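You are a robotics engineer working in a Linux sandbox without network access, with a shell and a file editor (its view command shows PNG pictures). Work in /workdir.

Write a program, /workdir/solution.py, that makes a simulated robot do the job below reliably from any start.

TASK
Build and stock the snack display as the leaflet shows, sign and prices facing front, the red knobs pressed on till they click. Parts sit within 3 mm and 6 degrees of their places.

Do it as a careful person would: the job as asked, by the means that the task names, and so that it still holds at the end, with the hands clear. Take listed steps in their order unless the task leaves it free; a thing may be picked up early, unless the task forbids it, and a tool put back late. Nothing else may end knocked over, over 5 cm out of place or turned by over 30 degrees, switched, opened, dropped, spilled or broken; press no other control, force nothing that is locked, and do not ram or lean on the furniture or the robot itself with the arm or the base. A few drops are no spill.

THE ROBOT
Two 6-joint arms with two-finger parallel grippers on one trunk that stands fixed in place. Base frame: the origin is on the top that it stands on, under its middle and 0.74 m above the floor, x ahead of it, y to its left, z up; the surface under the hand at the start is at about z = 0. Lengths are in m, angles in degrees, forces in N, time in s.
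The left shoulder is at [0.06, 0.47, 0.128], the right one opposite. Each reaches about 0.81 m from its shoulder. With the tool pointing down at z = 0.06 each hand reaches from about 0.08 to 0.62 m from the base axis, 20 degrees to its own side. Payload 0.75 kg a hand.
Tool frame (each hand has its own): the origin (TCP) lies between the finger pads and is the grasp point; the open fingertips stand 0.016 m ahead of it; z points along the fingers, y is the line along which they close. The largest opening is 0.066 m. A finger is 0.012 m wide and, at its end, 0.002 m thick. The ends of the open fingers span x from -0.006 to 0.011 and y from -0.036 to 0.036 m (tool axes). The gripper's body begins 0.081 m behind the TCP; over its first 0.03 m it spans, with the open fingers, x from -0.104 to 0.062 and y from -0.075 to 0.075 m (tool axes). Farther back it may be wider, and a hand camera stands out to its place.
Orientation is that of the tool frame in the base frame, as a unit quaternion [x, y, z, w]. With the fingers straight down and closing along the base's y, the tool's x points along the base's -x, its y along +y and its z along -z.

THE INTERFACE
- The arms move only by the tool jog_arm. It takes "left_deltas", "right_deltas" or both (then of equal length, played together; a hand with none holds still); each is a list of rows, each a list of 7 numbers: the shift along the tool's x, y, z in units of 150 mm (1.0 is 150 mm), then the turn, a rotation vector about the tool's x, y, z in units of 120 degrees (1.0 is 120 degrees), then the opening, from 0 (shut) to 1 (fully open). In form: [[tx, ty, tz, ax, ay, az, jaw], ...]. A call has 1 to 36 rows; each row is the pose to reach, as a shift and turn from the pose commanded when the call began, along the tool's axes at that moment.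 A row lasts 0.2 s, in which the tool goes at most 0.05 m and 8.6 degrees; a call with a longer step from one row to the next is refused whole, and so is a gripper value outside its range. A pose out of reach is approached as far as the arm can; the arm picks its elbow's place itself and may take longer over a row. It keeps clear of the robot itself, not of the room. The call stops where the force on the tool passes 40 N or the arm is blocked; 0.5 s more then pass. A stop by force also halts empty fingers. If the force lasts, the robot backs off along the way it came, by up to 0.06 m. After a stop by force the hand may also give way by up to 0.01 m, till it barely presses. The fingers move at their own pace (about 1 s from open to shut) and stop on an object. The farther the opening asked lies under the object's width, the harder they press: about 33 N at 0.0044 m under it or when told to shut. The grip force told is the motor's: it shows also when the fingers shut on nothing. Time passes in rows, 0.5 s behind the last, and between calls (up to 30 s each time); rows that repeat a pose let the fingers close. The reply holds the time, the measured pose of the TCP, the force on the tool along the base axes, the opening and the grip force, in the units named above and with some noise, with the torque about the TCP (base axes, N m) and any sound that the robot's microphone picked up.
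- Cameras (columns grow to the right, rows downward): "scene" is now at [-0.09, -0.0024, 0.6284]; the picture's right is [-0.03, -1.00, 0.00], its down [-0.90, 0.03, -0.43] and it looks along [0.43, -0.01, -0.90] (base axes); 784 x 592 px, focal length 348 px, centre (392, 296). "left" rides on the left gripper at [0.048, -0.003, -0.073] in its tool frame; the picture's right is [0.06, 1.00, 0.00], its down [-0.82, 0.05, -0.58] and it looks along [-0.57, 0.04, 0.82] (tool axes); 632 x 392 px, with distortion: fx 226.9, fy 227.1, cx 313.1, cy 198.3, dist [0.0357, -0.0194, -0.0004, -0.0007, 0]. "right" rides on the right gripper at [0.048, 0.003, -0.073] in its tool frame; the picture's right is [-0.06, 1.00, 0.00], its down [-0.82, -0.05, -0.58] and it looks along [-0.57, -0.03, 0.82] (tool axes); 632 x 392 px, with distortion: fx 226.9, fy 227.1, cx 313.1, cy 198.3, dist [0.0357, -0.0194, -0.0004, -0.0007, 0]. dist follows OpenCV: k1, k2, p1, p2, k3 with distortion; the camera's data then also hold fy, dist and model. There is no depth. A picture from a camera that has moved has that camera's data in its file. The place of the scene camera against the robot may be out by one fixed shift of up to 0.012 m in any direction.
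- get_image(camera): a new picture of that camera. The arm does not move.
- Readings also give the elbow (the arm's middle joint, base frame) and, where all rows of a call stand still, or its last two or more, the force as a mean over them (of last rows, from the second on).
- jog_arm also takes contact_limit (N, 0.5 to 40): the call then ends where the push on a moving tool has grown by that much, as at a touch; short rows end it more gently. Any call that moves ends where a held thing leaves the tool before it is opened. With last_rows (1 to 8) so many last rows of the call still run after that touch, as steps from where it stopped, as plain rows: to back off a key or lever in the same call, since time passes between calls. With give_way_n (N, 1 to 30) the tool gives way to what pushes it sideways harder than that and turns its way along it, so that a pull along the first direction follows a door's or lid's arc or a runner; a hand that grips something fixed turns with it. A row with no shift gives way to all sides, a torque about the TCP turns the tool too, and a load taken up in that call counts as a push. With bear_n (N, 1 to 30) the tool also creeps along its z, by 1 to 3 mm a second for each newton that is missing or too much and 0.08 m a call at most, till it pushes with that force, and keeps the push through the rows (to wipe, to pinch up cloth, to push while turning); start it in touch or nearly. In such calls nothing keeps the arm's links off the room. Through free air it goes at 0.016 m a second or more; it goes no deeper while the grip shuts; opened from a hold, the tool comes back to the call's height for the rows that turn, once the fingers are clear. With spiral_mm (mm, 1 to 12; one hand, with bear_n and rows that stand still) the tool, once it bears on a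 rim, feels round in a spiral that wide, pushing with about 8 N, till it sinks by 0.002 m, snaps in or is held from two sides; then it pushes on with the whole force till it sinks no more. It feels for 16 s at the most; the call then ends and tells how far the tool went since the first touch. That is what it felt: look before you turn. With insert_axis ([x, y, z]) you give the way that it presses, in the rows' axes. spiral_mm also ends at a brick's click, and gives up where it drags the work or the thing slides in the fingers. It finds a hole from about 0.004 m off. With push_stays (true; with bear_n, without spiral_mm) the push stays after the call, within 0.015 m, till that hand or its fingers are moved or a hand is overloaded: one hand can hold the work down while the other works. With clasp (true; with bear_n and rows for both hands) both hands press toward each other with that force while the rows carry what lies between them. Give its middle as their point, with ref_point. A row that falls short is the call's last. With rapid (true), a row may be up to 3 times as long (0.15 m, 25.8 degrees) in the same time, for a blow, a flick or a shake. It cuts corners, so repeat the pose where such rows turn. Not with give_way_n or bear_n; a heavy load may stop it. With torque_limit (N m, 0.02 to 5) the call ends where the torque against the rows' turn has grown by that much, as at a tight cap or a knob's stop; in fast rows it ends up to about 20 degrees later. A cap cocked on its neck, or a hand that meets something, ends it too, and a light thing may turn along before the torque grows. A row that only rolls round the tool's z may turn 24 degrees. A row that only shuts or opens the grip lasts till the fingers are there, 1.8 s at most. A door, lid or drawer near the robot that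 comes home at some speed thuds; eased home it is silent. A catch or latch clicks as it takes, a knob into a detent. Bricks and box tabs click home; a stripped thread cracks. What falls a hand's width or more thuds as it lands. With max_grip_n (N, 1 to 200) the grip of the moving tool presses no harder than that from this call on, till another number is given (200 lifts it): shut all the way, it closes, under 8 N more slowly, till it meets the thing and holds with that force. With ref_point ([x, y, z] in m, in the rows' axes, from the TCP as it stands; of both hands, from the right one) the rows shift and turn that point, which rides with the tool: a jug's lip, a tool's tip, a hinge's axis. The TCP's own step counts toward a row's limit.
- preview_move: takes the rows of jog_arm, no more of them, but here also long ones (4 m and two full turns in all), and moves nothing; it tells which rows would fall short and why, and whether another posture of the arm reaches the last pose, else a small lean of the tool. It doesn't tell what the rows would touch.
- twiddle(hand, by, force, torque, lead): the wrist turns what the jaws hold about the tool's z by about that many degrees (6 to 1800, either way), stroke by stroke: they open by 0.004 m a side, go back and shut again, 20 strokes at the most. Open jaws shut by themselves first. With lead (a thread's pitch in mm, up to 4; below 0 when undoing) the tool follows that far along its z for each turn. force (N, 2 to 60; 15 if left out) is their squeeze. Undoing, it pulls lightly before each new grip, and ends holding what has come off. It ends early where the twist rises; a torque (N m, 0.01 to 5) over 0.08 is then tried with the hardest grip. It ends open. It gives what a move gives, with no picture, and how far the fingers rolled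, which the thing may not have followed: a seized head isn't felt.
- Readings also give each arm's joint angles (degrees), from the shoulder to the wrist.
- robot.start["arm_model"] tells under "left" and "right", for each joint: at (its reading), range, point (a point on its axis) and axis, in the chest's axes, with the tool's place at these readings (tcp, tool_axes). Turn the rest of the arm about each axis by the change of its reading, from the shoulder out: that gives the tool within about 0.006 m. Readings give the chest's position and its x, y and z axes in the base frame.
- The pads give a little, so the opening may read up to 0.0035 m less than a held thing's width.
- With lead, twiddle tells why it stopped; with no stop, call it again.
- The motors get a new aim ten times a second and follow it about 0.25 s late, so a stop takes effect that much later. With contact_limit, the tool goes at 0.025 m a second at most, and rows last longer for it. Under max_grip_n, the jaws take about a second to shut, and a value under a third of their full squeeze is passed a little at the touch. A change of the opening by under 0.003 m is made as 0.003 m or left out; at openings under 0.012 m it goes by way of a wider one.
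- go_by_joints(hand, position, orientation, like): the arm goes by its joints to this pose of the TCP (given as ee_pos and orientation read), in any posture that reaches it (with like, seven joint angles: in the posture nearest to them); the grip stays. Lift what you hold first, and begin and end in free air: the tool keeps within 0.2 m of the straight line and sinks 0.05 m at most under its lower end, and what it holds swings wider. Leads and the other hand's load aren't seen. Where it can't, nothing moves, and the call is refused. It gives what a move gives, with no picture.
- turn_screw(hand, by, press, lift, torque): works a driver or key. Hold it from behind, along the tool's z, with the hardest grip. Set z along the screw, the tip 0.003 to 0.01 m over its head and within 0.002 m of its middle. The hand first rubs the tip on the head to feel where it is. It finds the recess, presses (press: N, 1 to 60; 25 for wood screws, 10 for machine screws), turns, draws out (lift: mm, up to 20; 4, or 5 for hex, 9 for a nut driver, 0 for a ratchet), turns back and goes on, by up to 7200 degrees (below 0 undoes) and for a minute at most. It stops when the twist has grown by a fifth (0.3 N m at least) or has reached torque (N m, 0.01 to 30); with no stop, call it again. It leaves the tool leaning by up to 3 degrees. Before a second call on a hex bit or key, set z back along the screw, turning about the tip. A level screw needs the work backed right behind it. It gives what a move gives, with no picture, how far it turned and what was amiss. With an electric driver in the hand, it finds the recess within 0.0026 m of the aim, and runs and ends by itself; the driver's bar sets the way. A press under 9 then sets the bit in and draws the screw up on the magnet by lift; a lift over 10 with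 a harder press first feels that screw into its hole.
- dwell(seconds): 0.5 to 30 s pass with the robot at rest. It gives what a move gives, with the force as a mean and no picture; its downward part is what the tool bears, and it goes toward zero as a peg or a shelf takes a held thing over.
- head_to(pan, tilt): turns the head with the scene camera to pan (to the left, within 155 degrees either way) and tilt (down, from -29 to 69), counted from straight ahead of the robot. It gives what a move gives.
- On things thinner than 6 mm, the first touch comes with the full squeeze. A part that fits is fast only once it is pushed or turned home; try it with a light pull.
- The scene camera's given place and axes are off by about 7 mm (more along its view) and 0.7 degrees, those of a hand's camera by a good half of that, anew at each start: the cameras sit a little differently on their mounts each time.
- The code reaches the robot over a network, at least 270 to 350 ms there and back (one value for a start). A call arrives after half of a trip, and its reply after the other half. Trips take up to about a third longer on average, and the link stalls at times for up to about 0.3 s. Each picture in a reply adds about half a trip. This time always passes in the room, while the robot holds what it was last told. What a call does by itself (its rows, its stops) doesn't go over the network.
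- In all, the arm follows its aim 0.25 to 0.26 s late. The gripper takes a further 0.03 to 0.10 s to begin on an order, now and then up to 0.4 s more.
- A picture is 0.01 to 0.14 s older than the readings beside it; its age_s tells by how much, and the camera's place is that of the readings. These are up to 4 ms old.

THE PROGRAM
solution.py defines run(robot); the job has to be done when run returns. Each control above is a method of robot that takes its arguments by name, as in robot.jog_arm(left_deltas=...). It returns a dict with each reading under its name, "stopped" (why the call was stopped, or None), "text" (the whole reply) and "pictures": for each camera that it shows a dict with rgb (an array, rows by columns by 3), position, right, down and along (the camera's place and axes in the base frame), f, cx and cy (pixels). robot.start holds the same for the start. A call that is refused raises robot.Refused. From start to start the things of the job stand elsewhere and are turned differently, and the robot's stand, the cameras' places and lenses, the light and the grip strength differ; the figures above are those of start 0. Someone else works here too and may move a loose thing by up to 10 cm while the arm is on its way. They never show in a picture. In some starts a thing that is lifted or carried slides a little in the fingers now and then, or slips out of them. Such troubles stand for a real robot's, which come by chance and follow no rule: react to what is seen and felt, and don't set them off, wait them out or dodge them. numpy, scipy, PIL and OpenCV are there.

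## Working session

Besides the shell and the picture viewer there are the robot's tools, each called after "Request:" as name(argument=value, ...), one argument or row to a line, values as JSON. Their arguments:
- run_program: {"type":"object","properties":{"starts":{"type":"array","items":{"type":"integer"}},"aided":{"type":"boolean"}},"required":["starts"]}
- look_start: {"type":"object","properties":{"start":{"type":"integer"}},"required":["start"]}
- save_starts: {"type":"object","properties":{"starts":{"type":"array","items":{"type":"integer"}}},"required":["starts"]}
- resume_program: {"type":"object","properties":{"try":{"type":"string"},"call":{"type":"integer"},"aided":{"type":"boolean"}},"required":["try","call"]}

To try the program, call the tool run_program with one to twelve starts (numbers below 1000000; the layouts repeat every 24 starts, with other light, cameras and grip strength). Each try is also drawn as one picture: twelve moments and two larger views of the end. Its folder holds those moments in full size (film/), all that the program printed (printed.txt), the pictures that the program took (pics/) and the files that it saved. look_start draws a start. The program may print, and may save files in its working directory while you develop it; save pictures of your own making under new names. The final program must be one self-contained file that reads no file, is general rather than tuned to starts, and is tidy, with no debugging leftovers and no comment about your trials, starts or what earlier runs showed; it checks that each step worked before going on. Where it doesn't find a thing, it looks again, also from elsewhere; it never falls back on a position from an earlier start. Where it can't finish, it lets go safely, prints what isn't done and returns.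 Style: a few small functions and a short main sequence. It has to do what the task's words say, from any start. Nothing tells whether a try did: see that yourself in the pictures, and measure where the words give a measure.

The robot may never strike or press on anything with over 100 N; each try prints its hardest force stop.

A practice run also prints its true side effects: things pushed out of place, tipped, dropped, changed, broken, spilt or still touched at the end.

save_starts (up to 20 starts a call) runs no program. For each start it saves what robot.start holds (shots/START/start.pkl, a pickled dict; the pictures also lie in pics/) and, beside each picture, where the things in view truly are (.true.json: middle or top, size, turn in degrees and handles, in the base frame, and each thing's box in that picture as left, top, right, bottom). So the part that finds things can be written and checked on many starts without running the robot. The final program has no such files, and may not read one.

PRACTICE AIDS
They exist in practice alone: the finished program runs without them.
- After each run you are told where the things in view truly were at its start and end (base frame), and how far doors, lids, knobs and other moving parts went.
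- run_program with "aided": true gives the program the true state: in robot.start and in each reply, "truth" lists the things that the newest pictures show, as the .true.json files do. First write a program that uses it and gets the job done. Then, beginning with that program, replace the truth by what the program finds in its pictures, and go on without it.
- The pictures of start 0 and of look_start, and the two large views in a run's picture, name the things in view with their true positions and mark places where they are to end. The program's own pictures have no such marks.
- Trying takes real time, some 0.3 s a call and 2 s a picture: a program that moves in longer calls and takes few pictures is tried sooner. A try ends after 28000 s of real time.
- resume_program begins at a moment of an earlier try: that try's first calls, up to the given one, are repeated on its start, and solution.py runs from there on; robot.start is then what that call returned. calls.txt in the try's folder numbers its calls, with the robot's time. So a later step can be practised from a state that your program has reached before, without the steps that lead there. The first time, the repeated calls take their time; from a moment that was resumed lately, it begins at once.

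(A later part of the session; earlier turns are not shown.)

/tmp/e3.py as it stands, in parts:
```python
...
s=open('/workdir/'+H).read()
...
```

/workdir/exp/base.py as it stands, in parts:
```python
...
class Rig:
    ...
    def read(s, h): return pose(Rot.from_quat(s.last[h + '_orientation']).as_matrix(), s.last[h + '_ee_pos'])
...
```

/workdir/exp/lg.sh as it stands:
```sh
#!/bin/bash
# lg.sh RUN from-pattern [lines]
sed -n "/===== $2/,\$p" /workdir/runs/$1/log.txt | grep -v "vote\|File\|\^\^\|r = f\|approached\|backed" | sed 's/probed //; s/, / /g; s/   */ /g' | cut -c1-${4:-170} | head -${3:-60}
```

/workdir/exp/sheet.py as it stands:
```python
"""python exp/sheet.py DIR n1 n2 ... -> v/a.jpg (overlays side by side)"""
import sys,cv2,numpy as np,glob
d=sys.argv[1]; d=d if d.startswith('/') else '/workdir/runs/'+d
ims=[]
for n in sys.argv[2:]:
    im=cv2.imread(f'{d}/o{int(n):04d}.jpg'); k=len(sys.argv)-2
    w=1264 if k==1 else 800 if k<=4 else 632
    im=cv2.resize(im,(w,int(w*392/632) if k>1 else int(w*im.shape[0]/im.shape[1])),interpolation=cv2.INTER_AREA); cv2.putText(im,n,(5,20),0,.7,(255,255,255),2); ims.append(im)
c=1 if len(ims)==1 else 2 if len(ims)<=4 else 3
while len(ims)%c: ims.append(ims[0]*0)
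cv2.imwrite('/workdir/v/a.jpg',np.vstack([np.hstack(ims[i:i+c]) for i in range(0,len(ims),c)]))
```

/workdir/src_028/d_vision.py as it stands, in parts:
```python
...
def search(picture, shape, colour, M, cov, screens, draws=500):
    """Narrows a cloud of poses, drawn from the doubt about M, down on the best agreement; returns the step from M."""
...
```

```bash
cd /workdir; exp/lg.sh 028_start63 "right knob" 34 200; echo; echo; exp/lg.sh 028_start67 "header" 70 200
```

```text
 153 367.7 ===== right knob
 153 367.7 glance
 154 367.7 look
 154 367.7 sits [ 0.8 -1.2 -0.8 0.3 0.2 -0.2] True
 154 367.7 pick knob [139. 321. 16.] left w27@-1,21 lean-30 cost2.6
 155 370.6 grip 41.0 -> 40.1 0.0 tool moved [-0.3 -0. -0.2]
 157 378.3 look knob:ok(e0.75 p0.63 s5 n57 d2.5/0.3)
 159 382.0 look knob:ok(e0.63 p0.54 s0 n80 d0.7/0.0)
 161 386.9 grip 0.0 -> 23.3 29.8 tool moved [ 0.1 -0.1 0.1]
 163 388.9 look knob:okW(e0.64 p0.39 s3 n99 d4.3/6.9)
 163 388.9 in hand [-2.3 0. 3.6 -0.4 -7.1 -0. ]
 163 388.9 TROUBLE in install : the knob has shifted in the fingers
 163 388.9 recover
 164 392.7 glance
 165 392.7 look
 167 402.5 glance
 168 402.5 look
 168 402.5 TROUBLE in recover : there is no room to put the knob down
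 168 402.5 recover
 169 406.5 glance
 170 406.5 look
 170 406.5 glance
 171 406.5 look
 171 406.5 TROUBLE in recover : there is no room to put the knob down
 171 406.5 recover
 172 412.0 glance
 173 412.0 look
 173 412.0 glance
 174 412.0 look
 174 412.0 TROUBLE in recover : there is no room to put the knob down
 174 412.0 recover
 175 417.1 glance
 176 417.1 look
 176 417.1 glance


 107 261.6 ===== header
 107 261.6 glance
 108 261.6 look
 109 270.2 pick header [467. 370. 28.] left w6@-35,40 lean30 cost1.4
 110 271.6 grip 20.0 -> 19.9 0.1 tool moved [-0.3 0.1 -0.4]
 112 275.5 look header:ok(e0.86 p0.60 s6 n272 d2.6/0.4)
 114 278.7 look header:ok(e0.85 p0.71 s1 n320 d0.3/0.2)
 117 285.8 grip 0.0 -> 5.0 32.8 tool moved [ 0.4 0.1 -0.1]
 119 287.9 look header:ok(e0.78 p0.60 s3 n290 d1.4/1.0)
 119 287.9 in hand [ 1. -0.4 -0.4 0.3 1. -0.2]
 119 287.9 insert [ 0. -3.5 7.2 25.5 0. 0. ]
 121 295.8 look plinth:ok(e0.90 p0.91 s1 n293 d1.1/0.3) header:ok(e0.71 p0.47 s4 n289 d1.1/0.6) mast:ok(e0.75 p1.00 s2 n113 d0.4/0.4) mast:unseen
 121 295.8 [14.8 14.7 26.3 29.1 0.7 0.5] F [-0.7 1.0 -1.3] came over
 122 299.9 [1.0 -6.3 14.6 25.6 0.0 -0.3] F [-4.3 4.0 -3.0] lined up False
 124 301.7 look plinth:ok(e0.92 p0.93 s0 n293 d0.2/0.1) header:ok(e0.72 p0.46 s0 n288 d0.2/0.2) mast:ok(e0.69 p0.99 s2 n90 d0.4/0.3) mast:unseen
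 124 301.7 [-0.1 -4.8 7.0 25.5 0.1 0.1] F [-4.9 3.8 -2.6] lined up True
 130 310.9 look plinth:ok(e0.90 p0.94 s1 n210 d1.1/0.2) header:okWW(e0.69 p0.55 s0 n294 d2.0/1.1) mast:ok(e0.74 p1.00 s2 n53 d0.6/0.1) mast:unseen
 130 310.9 roll [0.1,-1.9,4.2] [-0.8,-1.1,1.3] [0.3,0.7,-0.8] [0.1,1.0,-2.4] [0.2,0.3,-6.1]
 130 310.9 [-2.6 0.5 -8.8 0.6 -1.4 -0.3] F [-6.7 4.7 -2.8] rolled True
 132 314.3 look plinth:ok(e0.90 p0.92 s0 n222 d0.1/0.1) header:ok(e0.70 p0.53 s11 n294 d2.3/2.7) mast:okW(e0.76 p1.00 s1 n48 d1.4/0.3) mast:unseen
 133 318.8 reply {'stopped': "stopped in row 4 (left hand): the force on the tool changed by as much as was asked; the commanded pose now lies on the row's line as fa
 134 318.8 look plinth:ok(e0.90 p0.93 s1 n220 d0.8/0.1) header:ok(e0.73 p0.50 s3 n300 d0.3/0.4) mast:okW(e0.70 p1.00 s6 n43 d1.3/1.1) mast:unseen
 134 318.8 [0.3 0.9 -13.0 2.5 -3.9 0.8] F [-4.0 3.0 -0.6] sunk False
 135 324.7 [2.1 -2.9 14.3 25.1 0.1 -0.4] F [-4.3 3.0 -3.5] lined up False
 137 326.6 look plinth:ok(e0.93 p0.95 s2 n313 d1.1/0.2) header:ok(e0.71 p0.54 s0 n298 d0.3/0.1) mast:ok(e0.64 p0.99 s6 n91 d0.7/0.6) mast:unseen
 137 326.6 [-1.3 -3.0 8.0 25.3 -0.2 0.5] F [-4.9 3.8 -3.5] lined up True
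 143 335.8 look plinth:ok(e0.90 p0.93 s1 n237 d1.0/0.2) header:ok(e0.67 p0.58 s1 n297 d0.7/0.4) mast:ok(e0.70 p1.00 s0 n39 d0.2/0.1) mast:unseen
 143 335.8 roll [0.3,-1.7,4.3] [0.5,-1.6,-0.5] [0.0,0.4,-2.6] [-0.2,0.5,-6.2] [-0.5,0.9,-9.4]
 143 335.8 [-1.0 1.3 -9.4 -0.1 -0.1 -0.3] F [-7.2 5.9 -4.7] rolled True
 145 338.9 look plinth:ok(e0.91 p0.92 s0 n259 d0.3/0.1) header:ok(e0.69 p0.56 s0 n294 d0.3/0.1) mast:ok(e0.77 p1.00 s1 n34 d0.4/0.1) mast:unseen
 147 343.6 look plinth:ok(e0.92 p0.91 s1 n302 d0.4/0.1) header:ok(e0.76 p0.61 s0 n275 d0.0/0.1) mast:ok(e0.77 p1.00 s1 n33 d0.4/0.1) mast:unseen
 147 343.6 [-0.3 0.8 -71.6 -0.8 0.1 -0.3] F [8.5 -5.0 3.3] sunk True
 147 343.6 leave; in hand [ 3.1 -0.4 1.3 0.4 -3.6 -0.2]
 148 346.4 grip 22.0 -> 21.9 0.0 tool moved [-0.2 -1.1 -1.7]
 150 348.8 look plinth:ok(e0.90 p0.87 s1 n290 d0.6/0.1) header:ok(e0.76 p0.68 s16 n268 d16.4/6.0) mast:NO(e0.36 p0.42 s6 n58 d1.6/1.1)
 150 348.8 sits [ -0.3 -1.9 -15.9 -3.6 -4.7 -1.4] False
 152 352.5 look plinth:ok(e0.90 p0.87 s0 n218 d0.4/0.0) header:ok(e0.69 p0.65 s13 n226 d9.7/24.1)
 152 352.5 sits [ -6.9 -4.2 -22.5 -0.3 -28.6 -0.7] False
 154 358.7 look plinth:ok(e0.91 p0.95 s0 n82 d0.8/0.1) header:ok(e0.77 p0.72 s5 n291 d13.4/17.2) mast:NO(e0.22 p0.41 s8 n97 d0.8/0.6) mast:NO(e0.09 p0.11 s8 n79 d1.8/0.6)
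 154 358.7 sits [-18.3 0.7 -26.7 1.3 -12.1 -0.2] False
 154 358.7 TROUBLE in leave : the header does not sit in its place
 154 358.7 recover
 154 358.7 glance
 155 358.7 look mast:NO(e0.19 p0.26 s0 n84 d0.3/0.1) mast:NO(e0.12 p0.33 s1 n67 d1.0/0.1)
 156 364.8 glance
 157 364.8 look mast:NO(e0.17 p0.25 s0 n84 d0.4/0.1) mast:NO(e0.13 p0.34 s2 n67 d1.4/0.1)
 157 364.8 ===== header
 157 364.8 glance
 158 364.8 look mast:NO(e0.18 p0.26 s0 n84 d0.3/0.1) mast:NO(e0.12 p0.33 s2 n67 d1.2/0.2)
 158 364.8 pick header [482. 88. 154.] left w6@-65,40 lean-30 cost4.4
 159 369.7 grip 20.0 -> 18.9 0.0 tool moved [-0. 0. 0.2]
 161 373.8 look header:okW(e0.73 p0.79 s7 n225 d5.8/0.6) mast:NO(e0.34 p0.34 s38 n102 d2.3/2.0)
 163 379.7 grip 0.0 -> 5.0 32.5 tool moved [-0.2 -0.1 0. ]
 165 381.8 look header:ok(e0.72 p0.92 s4 n215 d1.7/0.3)
 165 381.8 in hand [-1.3 0.4 2.6 0.1 -0.4 -0. ]
 165 381.8 insert [ 0. -3.5 7.2 25.5 0. 0. ]
 167 389.3 look plinth:ok(e0.91 p0.95 s1 n241 d0.3/0.2) header:ok(e0.70 p0.68 s0 n244 d0.2/0.1) mast:ok(e0.57 p0.99 s2 n84 d0.4/0.2) mast:NO(e0.06 p0.00 s0 n69 d0.1/0.2)
 167 389.3 [-16.1 12.3 26.8 29.4 -0.2 0.5] F [-0.2 -0.4 -1.2] came over
 168 393.6 [-1.9 -5.7 22.5 26.2 -0.4 0.0] F [-4.6 2.9 -3.6] lined up False
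 170 395.5 look plinth:ok(e0.91 p0.95 s1 n250 d0.4/0.1) header:ok(e0.69 p0.76 s0 n244 d0.1/0.1) mast:ok(e0.63 p0.99 s1 n78 d0.3/0.2) mast:unseen
 170 395.5 [-0.5 -3.0 8.1 25.3 -0.3 -0.2] F [-4.0 3.5 -2.7] lined up True
 176 404.9 look plinth:ok(e0.90 p0.96 s0 n150 d0.4/0.1) header:ok(e0.71 p0.92 s16 n267 d3.2/2.9) mast:unseen mast:unseen
 176 404.9 roll [0.9,-2.5,5.2] [0.3,-1.2,2.0] [1.2,1.0,1.0] [1.0,1.0,-1.4] [0.5,-0.5,-5.6]
 176 404.9 [1.1 -0.9 -2.9 0.1 -3.2 -0.2] F [-6.7 4.4 -3.4] rolled False
 177 411.1 [-0.7 -3.4 14.9 25.7 0.1 -0.0] F [-4.3 4.0 -4.2] lined up False
 179 413.0 look plinth:ok(e0.93 p0.96 s1 n253 d0.6/0.3) header:ok(e0.67 p0.76 s0 n268 d0.1/0.1) mast:ok(e0.64 p1.00 s2 n62 d0.6/0.3) mast:unseen
 179 413.0 [0.2 -4.8 7.3 25.2 -0.6 -0.4] F [-4.3 4.1 -3.4] lined up True
 185 422.4 look plinth:ok(e0.91 p0.96 s0 n162 d0.8/0.1) header:ok(e0.70 p0.93 s9 n283 d2.4/2.2) mast:unseen mast:unseen
 185 422.4 roll [-0.6,-2.0,3.1] [1.4,-1.7,2.3] [1.4,0.6,1.7] [1.7,-0.0,-0.5] [1.4,-0.9,-3.9]
 185 422.4 [1.2 -1.4 -1.8 -0.2 -2.7 -0.2] F [-7.0 3.3 -2.3] rolled False
```

```bash
cd /workdir; export OMP_NUM_THREADS=1; exp/lg.sh 028_start67 "left mast" 50 200 | grep -v "lined up\|glance"; python exp/sheet.py 028_start67 124 130 134 143 147 150
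```

```text
 30 87.4 ===== left mast
 31 87.4 look
 32 120.7 pick mast [ 387. -176. 104.] left w18@0,130 lean60 cost0.4
 33 122.4 grip 32.0 -> 31.9 0.1 tool moved [-0.3 -0. 0.5]
 35 127.1 look mast:ok(e0.69 p0.96 s12 n200 d5.5/0.5)
 37 132.8 grip 0.0 -> 15.6 33.2 tool moved [ 0.3 -0.1 0.6]
 39 135.1 look mast:ok(e0.76 p0.94 s5 n203 d2.6/0.4)
 39 135.1 in hand [-1.2 1.1 -2.2 0.3 0.4 -0. ]
 39 135.1 insert [ 0. -3.7 8.3 -18. 0. 0. ]
 42 148.7 look plinth:ok(e0.75 p0.86 s2 n148 d1.4/0.3) mast:ok(e0.68 p0.52 s1 n199 d0.8/0.2)
 42 148.7 [-34.3 24.0 49.1 -20.3 -1.4 0.1] F [-1.9 1.5 -0.9] came over
 45 154.4 look plinth:unseen mast:ok(e0.73 p0.53 s0 n199 d0.6/0.1)
 51 162.3 look plinth:unseen mast:ok(e0.79 p0.49 s4 n188 d1.4/0.7)
 51 162.3 roll [-1.1,-1.6,6.3] [0.4,-2.0,1.8] [0.2,0.1,-0.3] [0.3,0.7,-3.7] [-0.5,-0.2,-6.2]
 51 162.3 [-0.3 0.2 -6.3 1.0 -0.5 -0.1] F [3.9 -5.0 -2.0] rolled True
 53 164.8 look plinth:unseen mast:ok(e0.79 p0.50 s1 n188 d1.1/0.5)
 55 167.3 look plinth:unseen mast:ok(e0.81 p0.46 s0 n188 d0.3/0.1)
 55 167.3 [1.0 0.8 -6.0 0.7 -0.6 0.0] F [-3.0 3.9 0.1] sunk False
 58 174.0 look plinth:unseen mast:ok(e0.69 p0.55 s4 n196 d1.6/0.9)
 64 181.4 look plinth:unseen mast:ok(e0.77 p0.50 s3 n179 d1.8/1.0)
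 64 181.4 roll [-1.7,-3.4,0.9] [-0.0,-1.2,0.5] [0.3,-0.2,-1.9] [0.6,0.3,-5.1] [1.2,-0.6,-8.6]
 64 181.4 [0.3 -0.1 -8.8 1.1 -0.1 -0.2] F [3.7 -5.0 -1.5] rolled True
 66 183.9 look plinth:unseen mast:ok(e0.79 p0.49 s1 n175 d0.9/0.5)
 66 183.9 [0.2 0.6 -9.2 1.0 -0.5 0.1] F [-2.9 2.4 -0.1] sunk True
 66 183.9 leave; in hand [-8.3 0.8 -3.1 0.1 3.9 -0. ]
 67 186.5 grip 34.0 -> 33.9 0.1 tool moved [ 1.7 -1.1 0.7]
 69 188.8 look plinth:ok(e0.71 p0.96 s1 n77 d0.9/0.0) mast:ok(e0.76 p0.99 s1 n197 d2.5/0.7)
 69 188.8 sits [-0.3 1.3 -2. 0.6 0.3 0. ] True
 69 188.8 ===== right mast
 70 188.8 look
 72 199.7 pick mast [ 505. -189. 104.] right w18@0,130 lean60 cost0.1
 73 201.3 grip 32.0 -> 31.9 0.0 tool moved [-0.2 0. 0.2]
 75 206.6 look mast:ok(e0.74 p0.77 s6 n198 d1.9/0.6)
 78 213.7 grip 0.0 -> 14.9 32.7 tool moved [-0.1 -0.2 -0.4]
 80 215.8 look mast:okW(e0.73 p0.33 s1 n196 d2.5/0.6)
 80 215.8 in hand [ 0.2 0.8 -0.4 0.3 0.6 -0. ]
 80 215.8 insert [ 0. 3.7 8.3 18. 0. 0. ]
 82 221.4 look plinth:ok(e0.92 p0.79 s2 n200 d1.2/0.2) mast:ok(e0.75 p0.29 s1 n197 d0.4/0.1)
 82 221.4 [-22.5 3.9 52.2 20.7 -0.2 -0.2] F [0.2 -0.6 0.1] came over
 85 226.8 look plinth:ok(e0.87 p0.77 s2 n260 d0.8/0.1) mast:ok(e0.73 p0.29 s0 n197 d0.2/0.1)
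 91 235.0 look plinth:ok(e0.81 p0.95 s0 n211 d0.6/0.1) mast:okWW(e0.79 p0.40 s0 n184 d2.8/1.2)
 91 235.0 roll [-0.2,2.6,4.5] [0.4,0.9,1.2] [-0.3,-1.2,-1.0] [-1.1,0.4,-1.8] [-2.3,1.6,-2.4]
```

View /workdir/v/a.jpg

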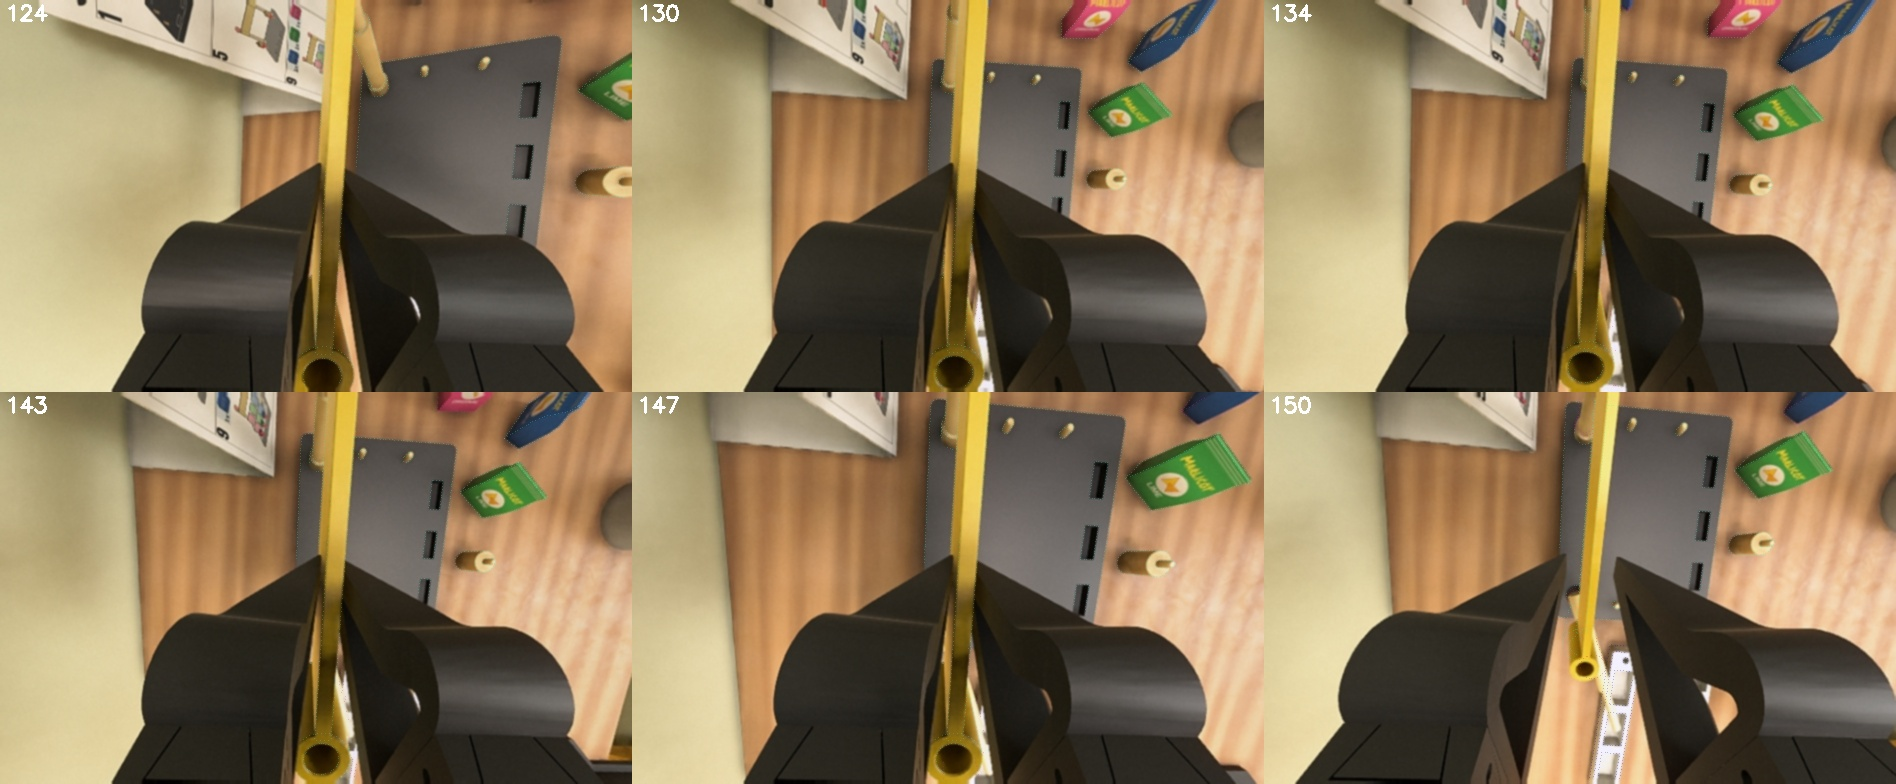

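```bash
cd /workdir; export OMP_NUM_THREADS=1; grep -n "heard" runs/028_start67/log.txt | head; python - <<'E'
import cv2,numpy as np
d='/workdir/runs/028_start67/'
a=cv2.imread(d+'o0108.jpg')[120:420,180:560]; a=cv2.resize(a,None,fx=2,fy=2)
T=[a]+[cv2.resize(cv2.imread(d+'o%04d.jpg'%n)[384:784,540:790],None,fx=1.5,fy=1.5) for n in (124,130,132)]
b=cv2.resize(cv2.imread(d+'o0121.jpg'),None,fx=.75,fy=.75)
top=np.hstack(T); bot=np.zeros((b.shape[0],top.shape[1],3),'u1'); bot[:,:b.shape[1]]=b
c=cv2.resize(cv2.imread(d+'o0069.jpg'),None,fx=.74,fy=.75); bot[:,b.shape[1]:b.shape[1]+c.shape[1]]=c
cv2.imwrite('/workdir/v/a.jpg',np.vstack([top,bot]))
E
```

```text
(no output)
```

View /workdir/v/a.jpg

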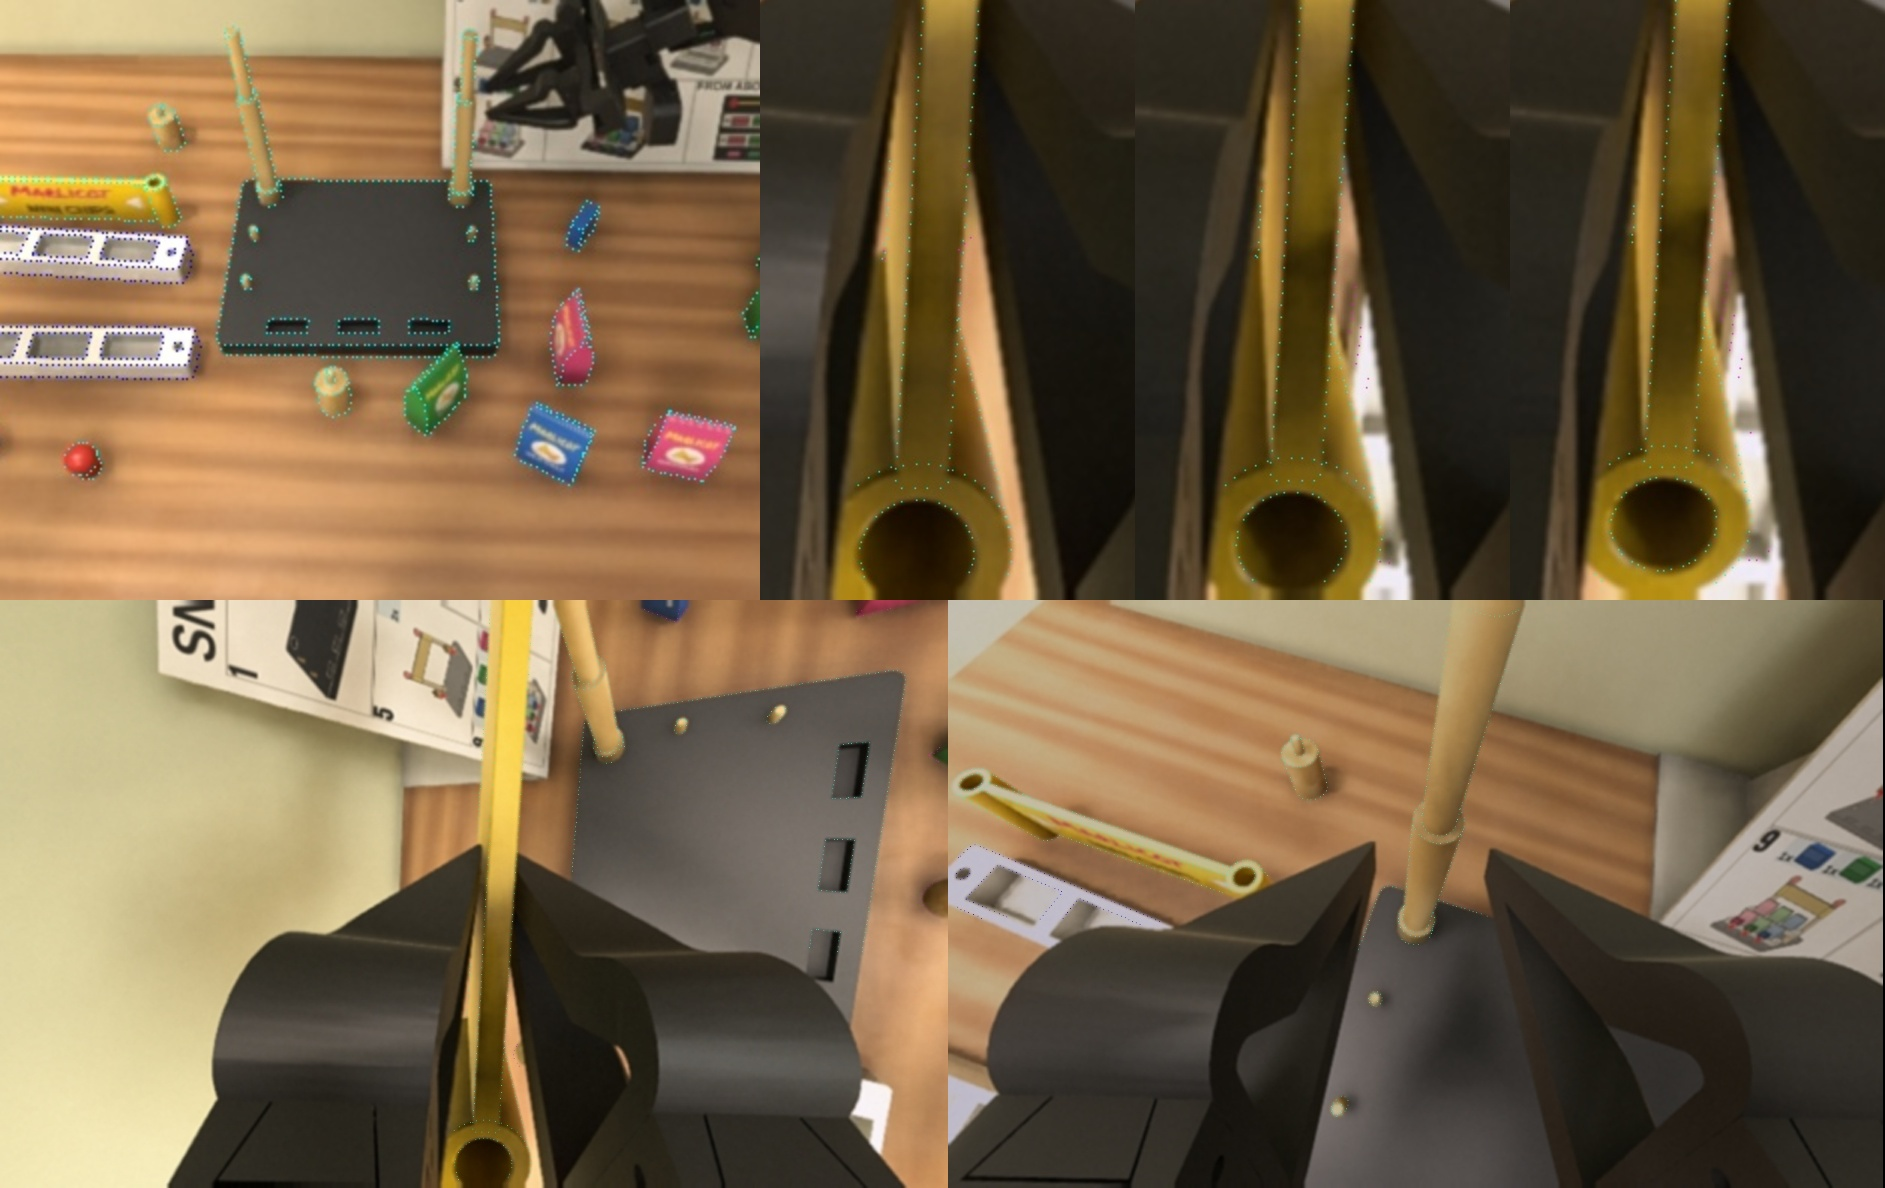

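```bash
cd /workdir; export OMP_NUM_THREADS=1; python - <<'E'
import cv2,numpy as np
d='/workdir/runs/028_start67/'
T=[cv2.resize(cv2.imread(d+'o%04d.jpg'%n)[384:784,540:790],None,fx=1.5,fy=1.5) for n in (134,137,143,145,147)]
U=[cv2.resize(cv2.imread(d+'o%04d.jpg'%n)[0:240,560:810],None,fx=1.5,fy=1.5) for n in (130,132,134,137,143)]
cv2.imwrite('/workdir/v/a.jpg',np.vstack([np.hstack(T),np.hstack(U)]))
E
ls runs/028_start67/film; python exp/ins.py 022,027,028 header | cut -c1-200
```

```text
00_0s.png
01_56s.png
02_127s.png
03_201s.png
04_314s.png
05_433s.png
06_608s.png
07_698s.png
08_714s.png
09_728s.png
10_746s.png
11_754s.png
mast 74 first 44 fail 2 rolls 145
header 38 first 30 fail 1 rolls 53
   54 103 header l w6@-35,40 -20 1.7 r0.49 45 28 50 14 85 -44 | 1 3 
   57 134 header l w6@-35,40 -20 1.5 r0.48 39 27 50 14 90 -51 | 1 2 
   39 114 header l w6@-35,40 20 0.9 r0.48 54 26 52 -10 90 -125 | 1 3 
   63 107 header l w6@-35,40 20 0.9 r0.47 54 25 53 -11 89 -124 | 1 3 
   41 133 header l w6@-35,40 30 1.2 r0.46 30 21 63 30 76 126 | 1 2 
   42 107 header l w6@-35,40 30 1.3 r0.49 35 28 50 27 83 131 | 1 2 
   43 105 header l w6@-35,40 30 1.5 r0.50 34 32 46 21 86 125 | 1 2 
   45 111 header l w6@-35,40 30 1.6 r0.48 32 27 54 25 84 119 | 1 2 
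   47 98 header l w6@-35,40 30 1.2 r0.49 36 27 53 21 81 125 | 1 2 
   65 162 header l w6@-35,40 30 1.1 r0.47 31 22 60 27 78 128 | 1 2 
   66 178 header l w6@-35,40 30 1.3 r0.48 34 26 54 31 79 128 | 2 4 
   67 119 header l w6@-35,40 30 1.4 r0.51 35 35 39 18 91 128 | 2 4 
   69 137 header l w6@-35,40 30 1.6 r0.49 32 28 52 25 85 118 | 1 2 
   71 109 header l w6@-35,40 30 1.2 r0.49 36 27 54 21 81 126 | 1 2 
   49 185 header l w6@-35,40 40 2.5 r0.50 38 31 51 28 74 119 | 1 2 
   51 191 header l w6@-35,40 40 2.3 r0.50 31 30 52 36 82 114 | 1 2 
   58 140 header l w6@-35,40 40 2.2 r0.50 39 30 54 36 71 126 | 4 7 
   37 208 header r w6@-65,40 -30 2.3 r0.50 61 31 46 -27 90 63 | 1 2 
   67 165 header l w6@-65,40 -30 4.4 r0.51 36 36 34 11 99 -51 | 5 12 
   61 371 header r w6@0,40 -20 2.0 r0.49 65 28 48 -19 96 67 | 1 2 
   36 92 header l w6@0,40 -10 0.8 r0.48 65 28 46 -9 96 46 | 1 2 
   52 153 header l w6@0,40 -10 0.7 r0.46 67 21 58 3 92 -21 | 6 13 
   53 94 header l w6@0,40 -10 0.5 r0.47 52 23 54 4 93 -28 | 1 4 
   60 117 header l w6@0,40 -10 0.8 r0.48 66 27 50 -9 94 46 | 1 2 
   44 150 header l w6@0,40 0 0.8 r0.44 64 16 64 2 100 150 | 1 3 
   56 111 header l w6@0,40 0 0.2 r0.41 61 11 73 -2 93 75 | 1 2 
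   68 92 header l w6@0,40 0 1.0 r0.44 64 17 63 2 101 150 | 1 2 
   50 163 header l w6@0,40 10 1.2 r0.48 68 28 45 -8 101 -116 | 1 3 
   70 133 header r w6@35,40 -20 2.3 r0.46 65 22 57 -22 90 64 | 1 2 
   38 121 header r w6@35,40 30 2.1 r0.50 42 33 43 15 81 139 | 1 4 
   40 164 header r w6@35,40 30 1.8 r0.50 33 32 44 26 86 126 | 1 2 
   48 111 header r w6@35,40 30 1.7 r0.46 35 20 62 30 80 123 | 1 3 
   59 172 header l w6@35,40 30 2.1 r0.51 65 34 41 -30 90 -123 | 2 3 
   62 123 header r w6@35,40 30 2.2 r0.50 42 33 43 15 80 139 | 1 2 
   64 151 header r w6@35,40 30 1.8 r0.50 32 31 48 30 83 123 | 1 3 
   55 101 header l w6@35,40 40 2.4 r0.51 66 33 46 -35 87 -116 | 2 3 
   46 154 header r w6@65,40 -20 3.2 r0.45 68 19 63 -23 88 68 | 1 2 
knob 72 first 49 fail 3 rolls 102
riser 68 first 57 fail 0 rolls 86
shelf 70 first 55 fail 2 rolls 88
bag 205 first 158 fail 6 rolls 305
tag 97 first 69 fail 3 rolls 160
```

View /workdir/v/a.jpg

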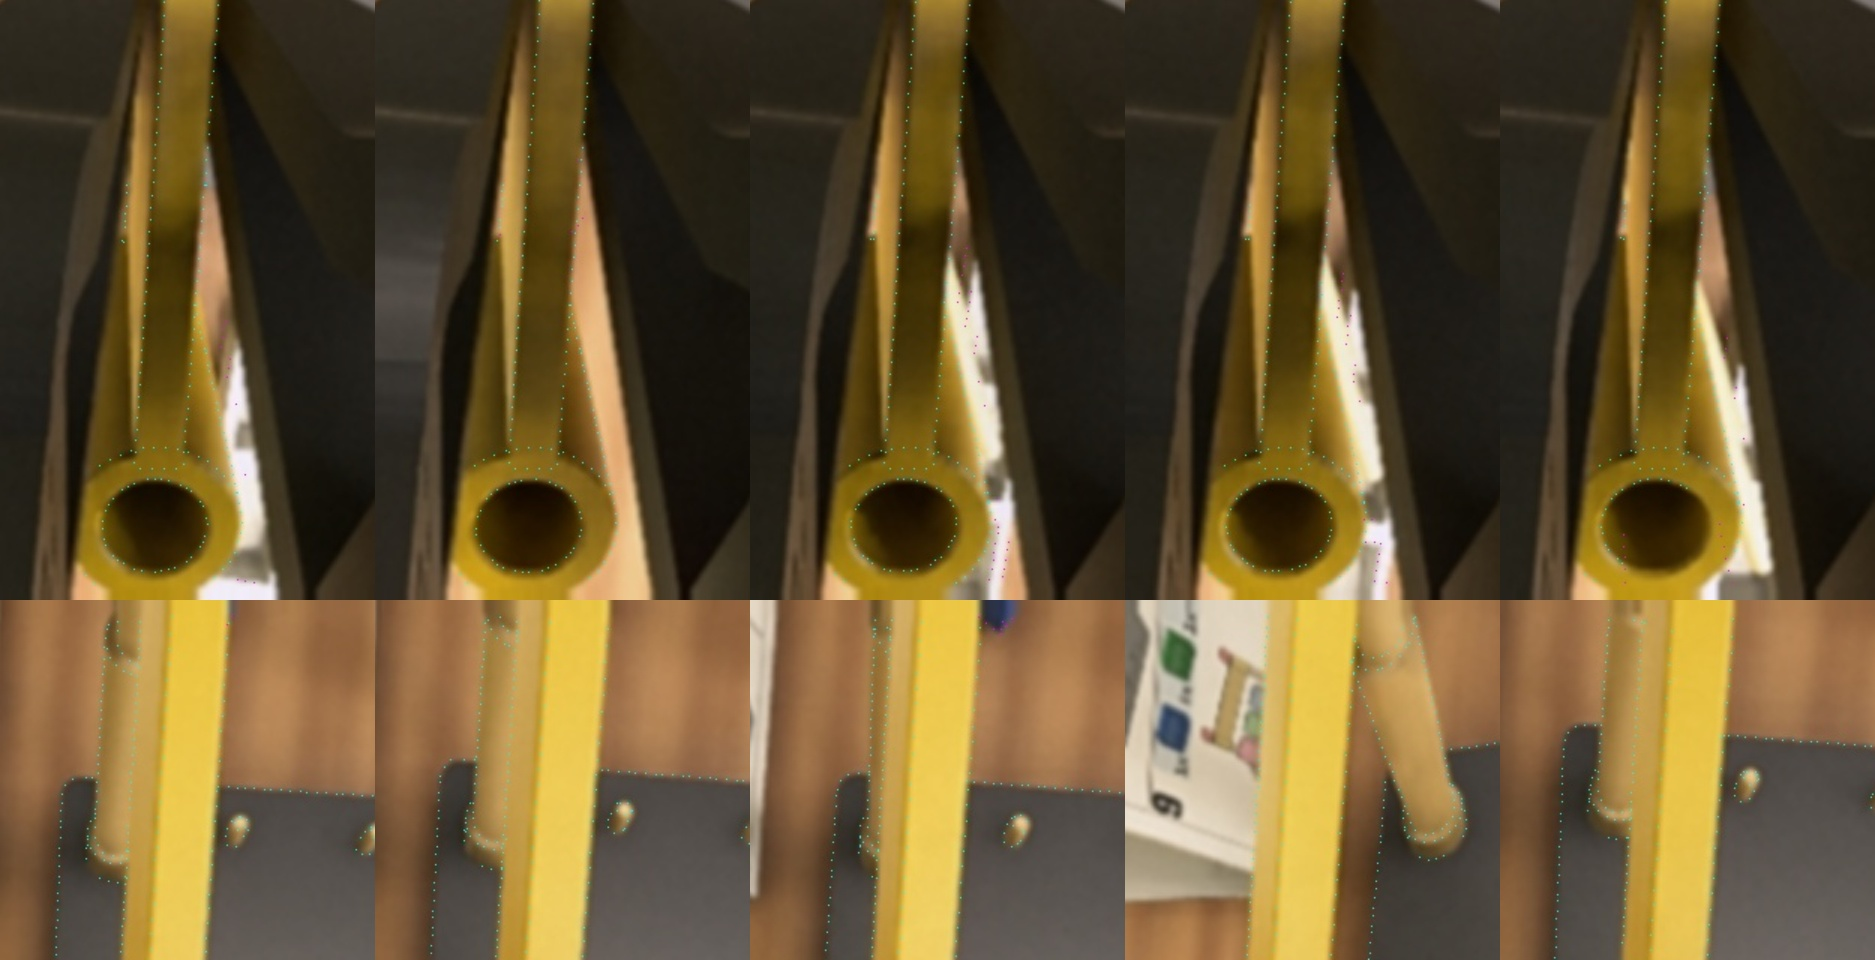

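```bash
cd /workdir; python - <<'E'
import cv2,numpy as np
a=cv2.imread('/workdir/runs/028_start67/film/04_314s.png'); print(a.shape); cv2.imwrite('/workdir/v/a.jpg',cv2.resize(a,None,fx=1.6,fy=1.6,interpolation=cv2.INTER_CUBIC))
E
grep "^#13[0-9] " runs/028_start67/replies.txt | python -c "
import sys,re
for l in sys.stdin: print(l[:60], re.search(r\"'left_ee_pos': \[.*?\]\",l)[0], re.search(r\"'left_contact_force': \[.*?\]\",l)[0], re.search(r\"'left_ft_torque': \[.*?\]\",l)[0], re.search(r\"'time': [\d.]+\",l)[0])"
```

```text
(400, 640, 3)
#131 jog_arm {'left_deltas': 2, 'contact_limit': 25} {'stopp 'left_ee_pos': [0.4778, 0.0989, 0.2342] 'left_contact_force': [-5.4, 4.5, -0.8] 'left_ft_torque': [-0.27, -0.02, -0.03] 'time': 314.3
#133 jog_arm {'left_deltas': 4, 'contact_limit': 25} {'stopp 'left_ee_pos': [0.4794, 0.0975, 0.2333] 'left_contact_force': [-4.0, 3.0, -0.6] 'left_ft_torque': [-0.1, -0.08, 0.04] 'time': 318.8
#135 jog_arm {'left_deltas': 17} {'stopped': None, 'time': 3 'left_ee_pos': [0.4596, 0.0943, 0.2645] 'left_contact_force': [-4.3, 3.0, -3.5] 'left_ft_torque': [-0.04, -0.1, 0.0] 'time': 324.7
#136 jog_arm {'left_deltas': 5} {'stopped': None, 'time': 32 'left_ee_pos': [0.4575, 0.0965, 0.2581] 'left_contact_force': [-4.9, 3.8, -3.5] 'left_ft_torque': [-0.05, -0.06, 0.02] 'time': 326.6
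#138 jog_arm {'left_deltas': 3} {'stopped': None, 'time': 32 'left_ee_pos': [0.4623, 0.0962, 0.2547] 'left_contact_force': [-5.2, 3.8, -4.4] 'left_ft_torque': [-0.02, -0.1, 0.03] 'time': 329.8
#139 jog_arm {'left_deltas': 3} {'stopped': None, 'time': 33 'left_ee_pos': [0.4667, 0.0966, 0.2501] 'left_contact_force': [-5.1, 3.8, -4.0] 'left_ft_torque': [-0.05, -0.09, 0.03] 'time': 331.2
```

View /workdir/v/a.jpg

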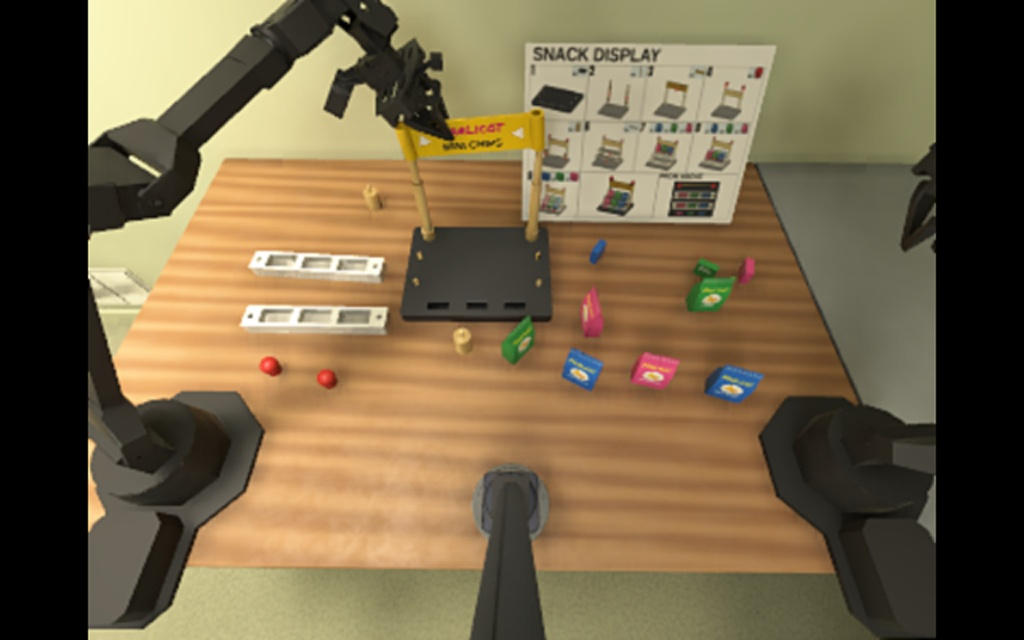

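```bash
cd /workdir; python - <<'E'
import re,glob
for d in sorted(glob.glob('/workdir/runs/022_*')+glob.glob('/workdir/runs/027_*')+glob.glob('/workdir/runs/028_*')):
    L=open(d+'/log.txt').read().split('===== header')[1].split('=====')[0].split('\n'); o=[]
    for l in L:
        if m:=re.search(r' pick header .*\] (\w)\w+ (w\S+) lean(-?\d+)',l): o=[m[1]+m[2][2:-3]+'/'+m[3]]
        if m:=re.search(r'probed (\[.*?\]) F.* (rolled|sunk) (\w+)',l): v=eval(m[1]); o.append('%s%s(%.0f,%.0f,%.1f|%.1f)'%(m[2][0],m[3][0],v[0],v[1],v[2],v[4]))
        if 'stopped' in l: o.append('STOP')
        if m:=re.search(r'sits \[(.*?)\]',l): v=[float(x) for x in m[1].split()]; o.append('sits %.1f'%v[2])
    print(d[-2:],*o[:12])
E
```

```text
36 l@0/-10 rT(2,-2,-11.7|-0.5) sT(-2,-1,-67.1|0.4) sits -1.0
37 r@-65/-30 rT(-0,-1,-8.3|0.2) sT(-0,-0,-68.1|0.4) sits 0.5
38 r@35/30 rT(-2,1,-8.1|0.1) sT(-2,1,-67.6|0.1) sits 0.7
39 l@-35/20 rT(-2,-2,-9.1|0.4) sT(0,-0,-66.3|-1.0) sits -1.2
40 l@0/10 STOP
41 l@-35/30 rT(-2,1,-8.9|0.1) sT(0,-0,-68.2|-0.1) sits -2.4
42 l@-35/30 rT(-0,1,-8.3|-0.4) sT(0,1,-66.2|-0.4) sits -2.4
43 l@-35/30 rT(-0,1,-8.9|0.1) sT(2,0,-68.8|0.2) sits -3.7
44 l@0/0 rT(-0,0,-8.2|0.1) sT(-2,-0,-67.7|0.3) sits -3.1
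45 l@-35/30 rT(-1,1,-9.7|0.3) sT(-0,2,-68.4|0.4) sits -3.2
46 r@65/-20 rT(-1,-2,-7.9|0.2) sT(-1,-0,-67.1|0.3) sits -1.5
47 l@-35/30 rT(-0,0,-7.1|-0.1) sT(-0,1,-66.0|-0.3) sits -2.3
48 r@35/30 rT(-1,1,-9.1|-0.5) sT(-1,1,-68.2|-0.4) sits -3.2
49 l@-35/40 rT(-1,1,-9.2|0.1) sT(-1,0,-68.9|1.0) sits -3.6
50 l@0/10 rT(0,-1,-9.7|-0.1) sT(0,-2,-67.2|-0.1) sits -2.6
51 l@-35/40 rT(-1,-0,-7.8|0.0) sT(-0,1,-64.6|-0.1) sits -4.7
52 l@0/-10 rF(1,1,-1.6|0.8) rF(1,2,0.2|0.1) rF(0,2,-1.1|0.9) rF(2,-2,-0.4|0.2) rF(3,1,0.9|0.1) rT(1,2,-7.6|0.1) sT(0,1,-67.5|-0.0) sits -3.0
53 l@0/-10 rT(0,-0,-7.9|-0.3) sT(-0,-0,-67.4|-0.0) sits -2.8
54 l@-35/-20 rT(-1,1,-10.1|0.1) sT(1,-0,-66.6|-0.1) sits -2.4
55 l@35/40 rF(-2,1,-4.0|1.9) rT(-0,1,-9.0|0.3) sT(-4,2,-64.8|0.2) sits -2.8
56 l@0/0 rT(-1,-1,-9.3|-0.5) sT(-1,-1,-66.5|-0.1) sits -2.5
57 l@-35/20 STOP STOP
58 l@-35/40 rF(-2,-0,-5.3|1.9) rF(-1,-1,0.0|-0.8) rF(-1,-1,0.8|-0.3) rT(-1,-0,-8.9|-0.2) sT(0,1,-67.4|-0.5) sits -4.4
59 l@0/-10 STOP STOP
60 l@0/-10 rT(0,-0,-8.9|-0.2) sT(1,0,-66.7|-0.1) sits -1.8
61 r@0/-20 rT(-1,-1,-11.1|0.3) sT(-1,0,-67.5|-0.1) sits -1.2
62 r@35/30 rT(1,0,-9.6|-0.3) sT(-1,0,-66.7|0.5) sits -2.7
63 l@-35/20 rT(0,-0,-8.4|0.1) sT(1,0,-67.0|-0.4) sits -5.7
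64 r@35/30 rT(0,1,-9.1|0.2) sT(-1,1,-67.4|-0.1) sits -3.1
65 l@-35/30 rT(-0,1,-8.3|0.2) sT(4,1,-68.2|0.3) sits -3.6
66 l@-35/30 rF(-4,-2,-7.6|4.2) rT(-1,1,-8.1|-0.4) sT(0,1,-67.7|0.1) sits -2.2
67 l@-35/30 rT(-3,0,-8.8|-1.4) STOP sF(0,1,-13.0|-3.9) rT(-1,1,-9.4|-0.1) sT(-0,1,-71.6|0.1) sits -15.9 sits -22.5 sits -26.7
68 l@0/0 rT(0,0,-8.3|-0.3) sT(-2,-0,-66.9|-0.2) sits -2.8
69 l@-35/30 rT(-1,1,-8.8|-0.3) sT(-0,2,-66.0|0.2) sits 0.4
70 r@35/-20 rT(0,-0,-7.3|0.0) sT(-1,-0,-68.4|-0.0) sits -0.9
71 l@-35/30 rT(0,1,-7.8|-0.5) sT(-2,0,-66.5|0.7) sits -0.0
```

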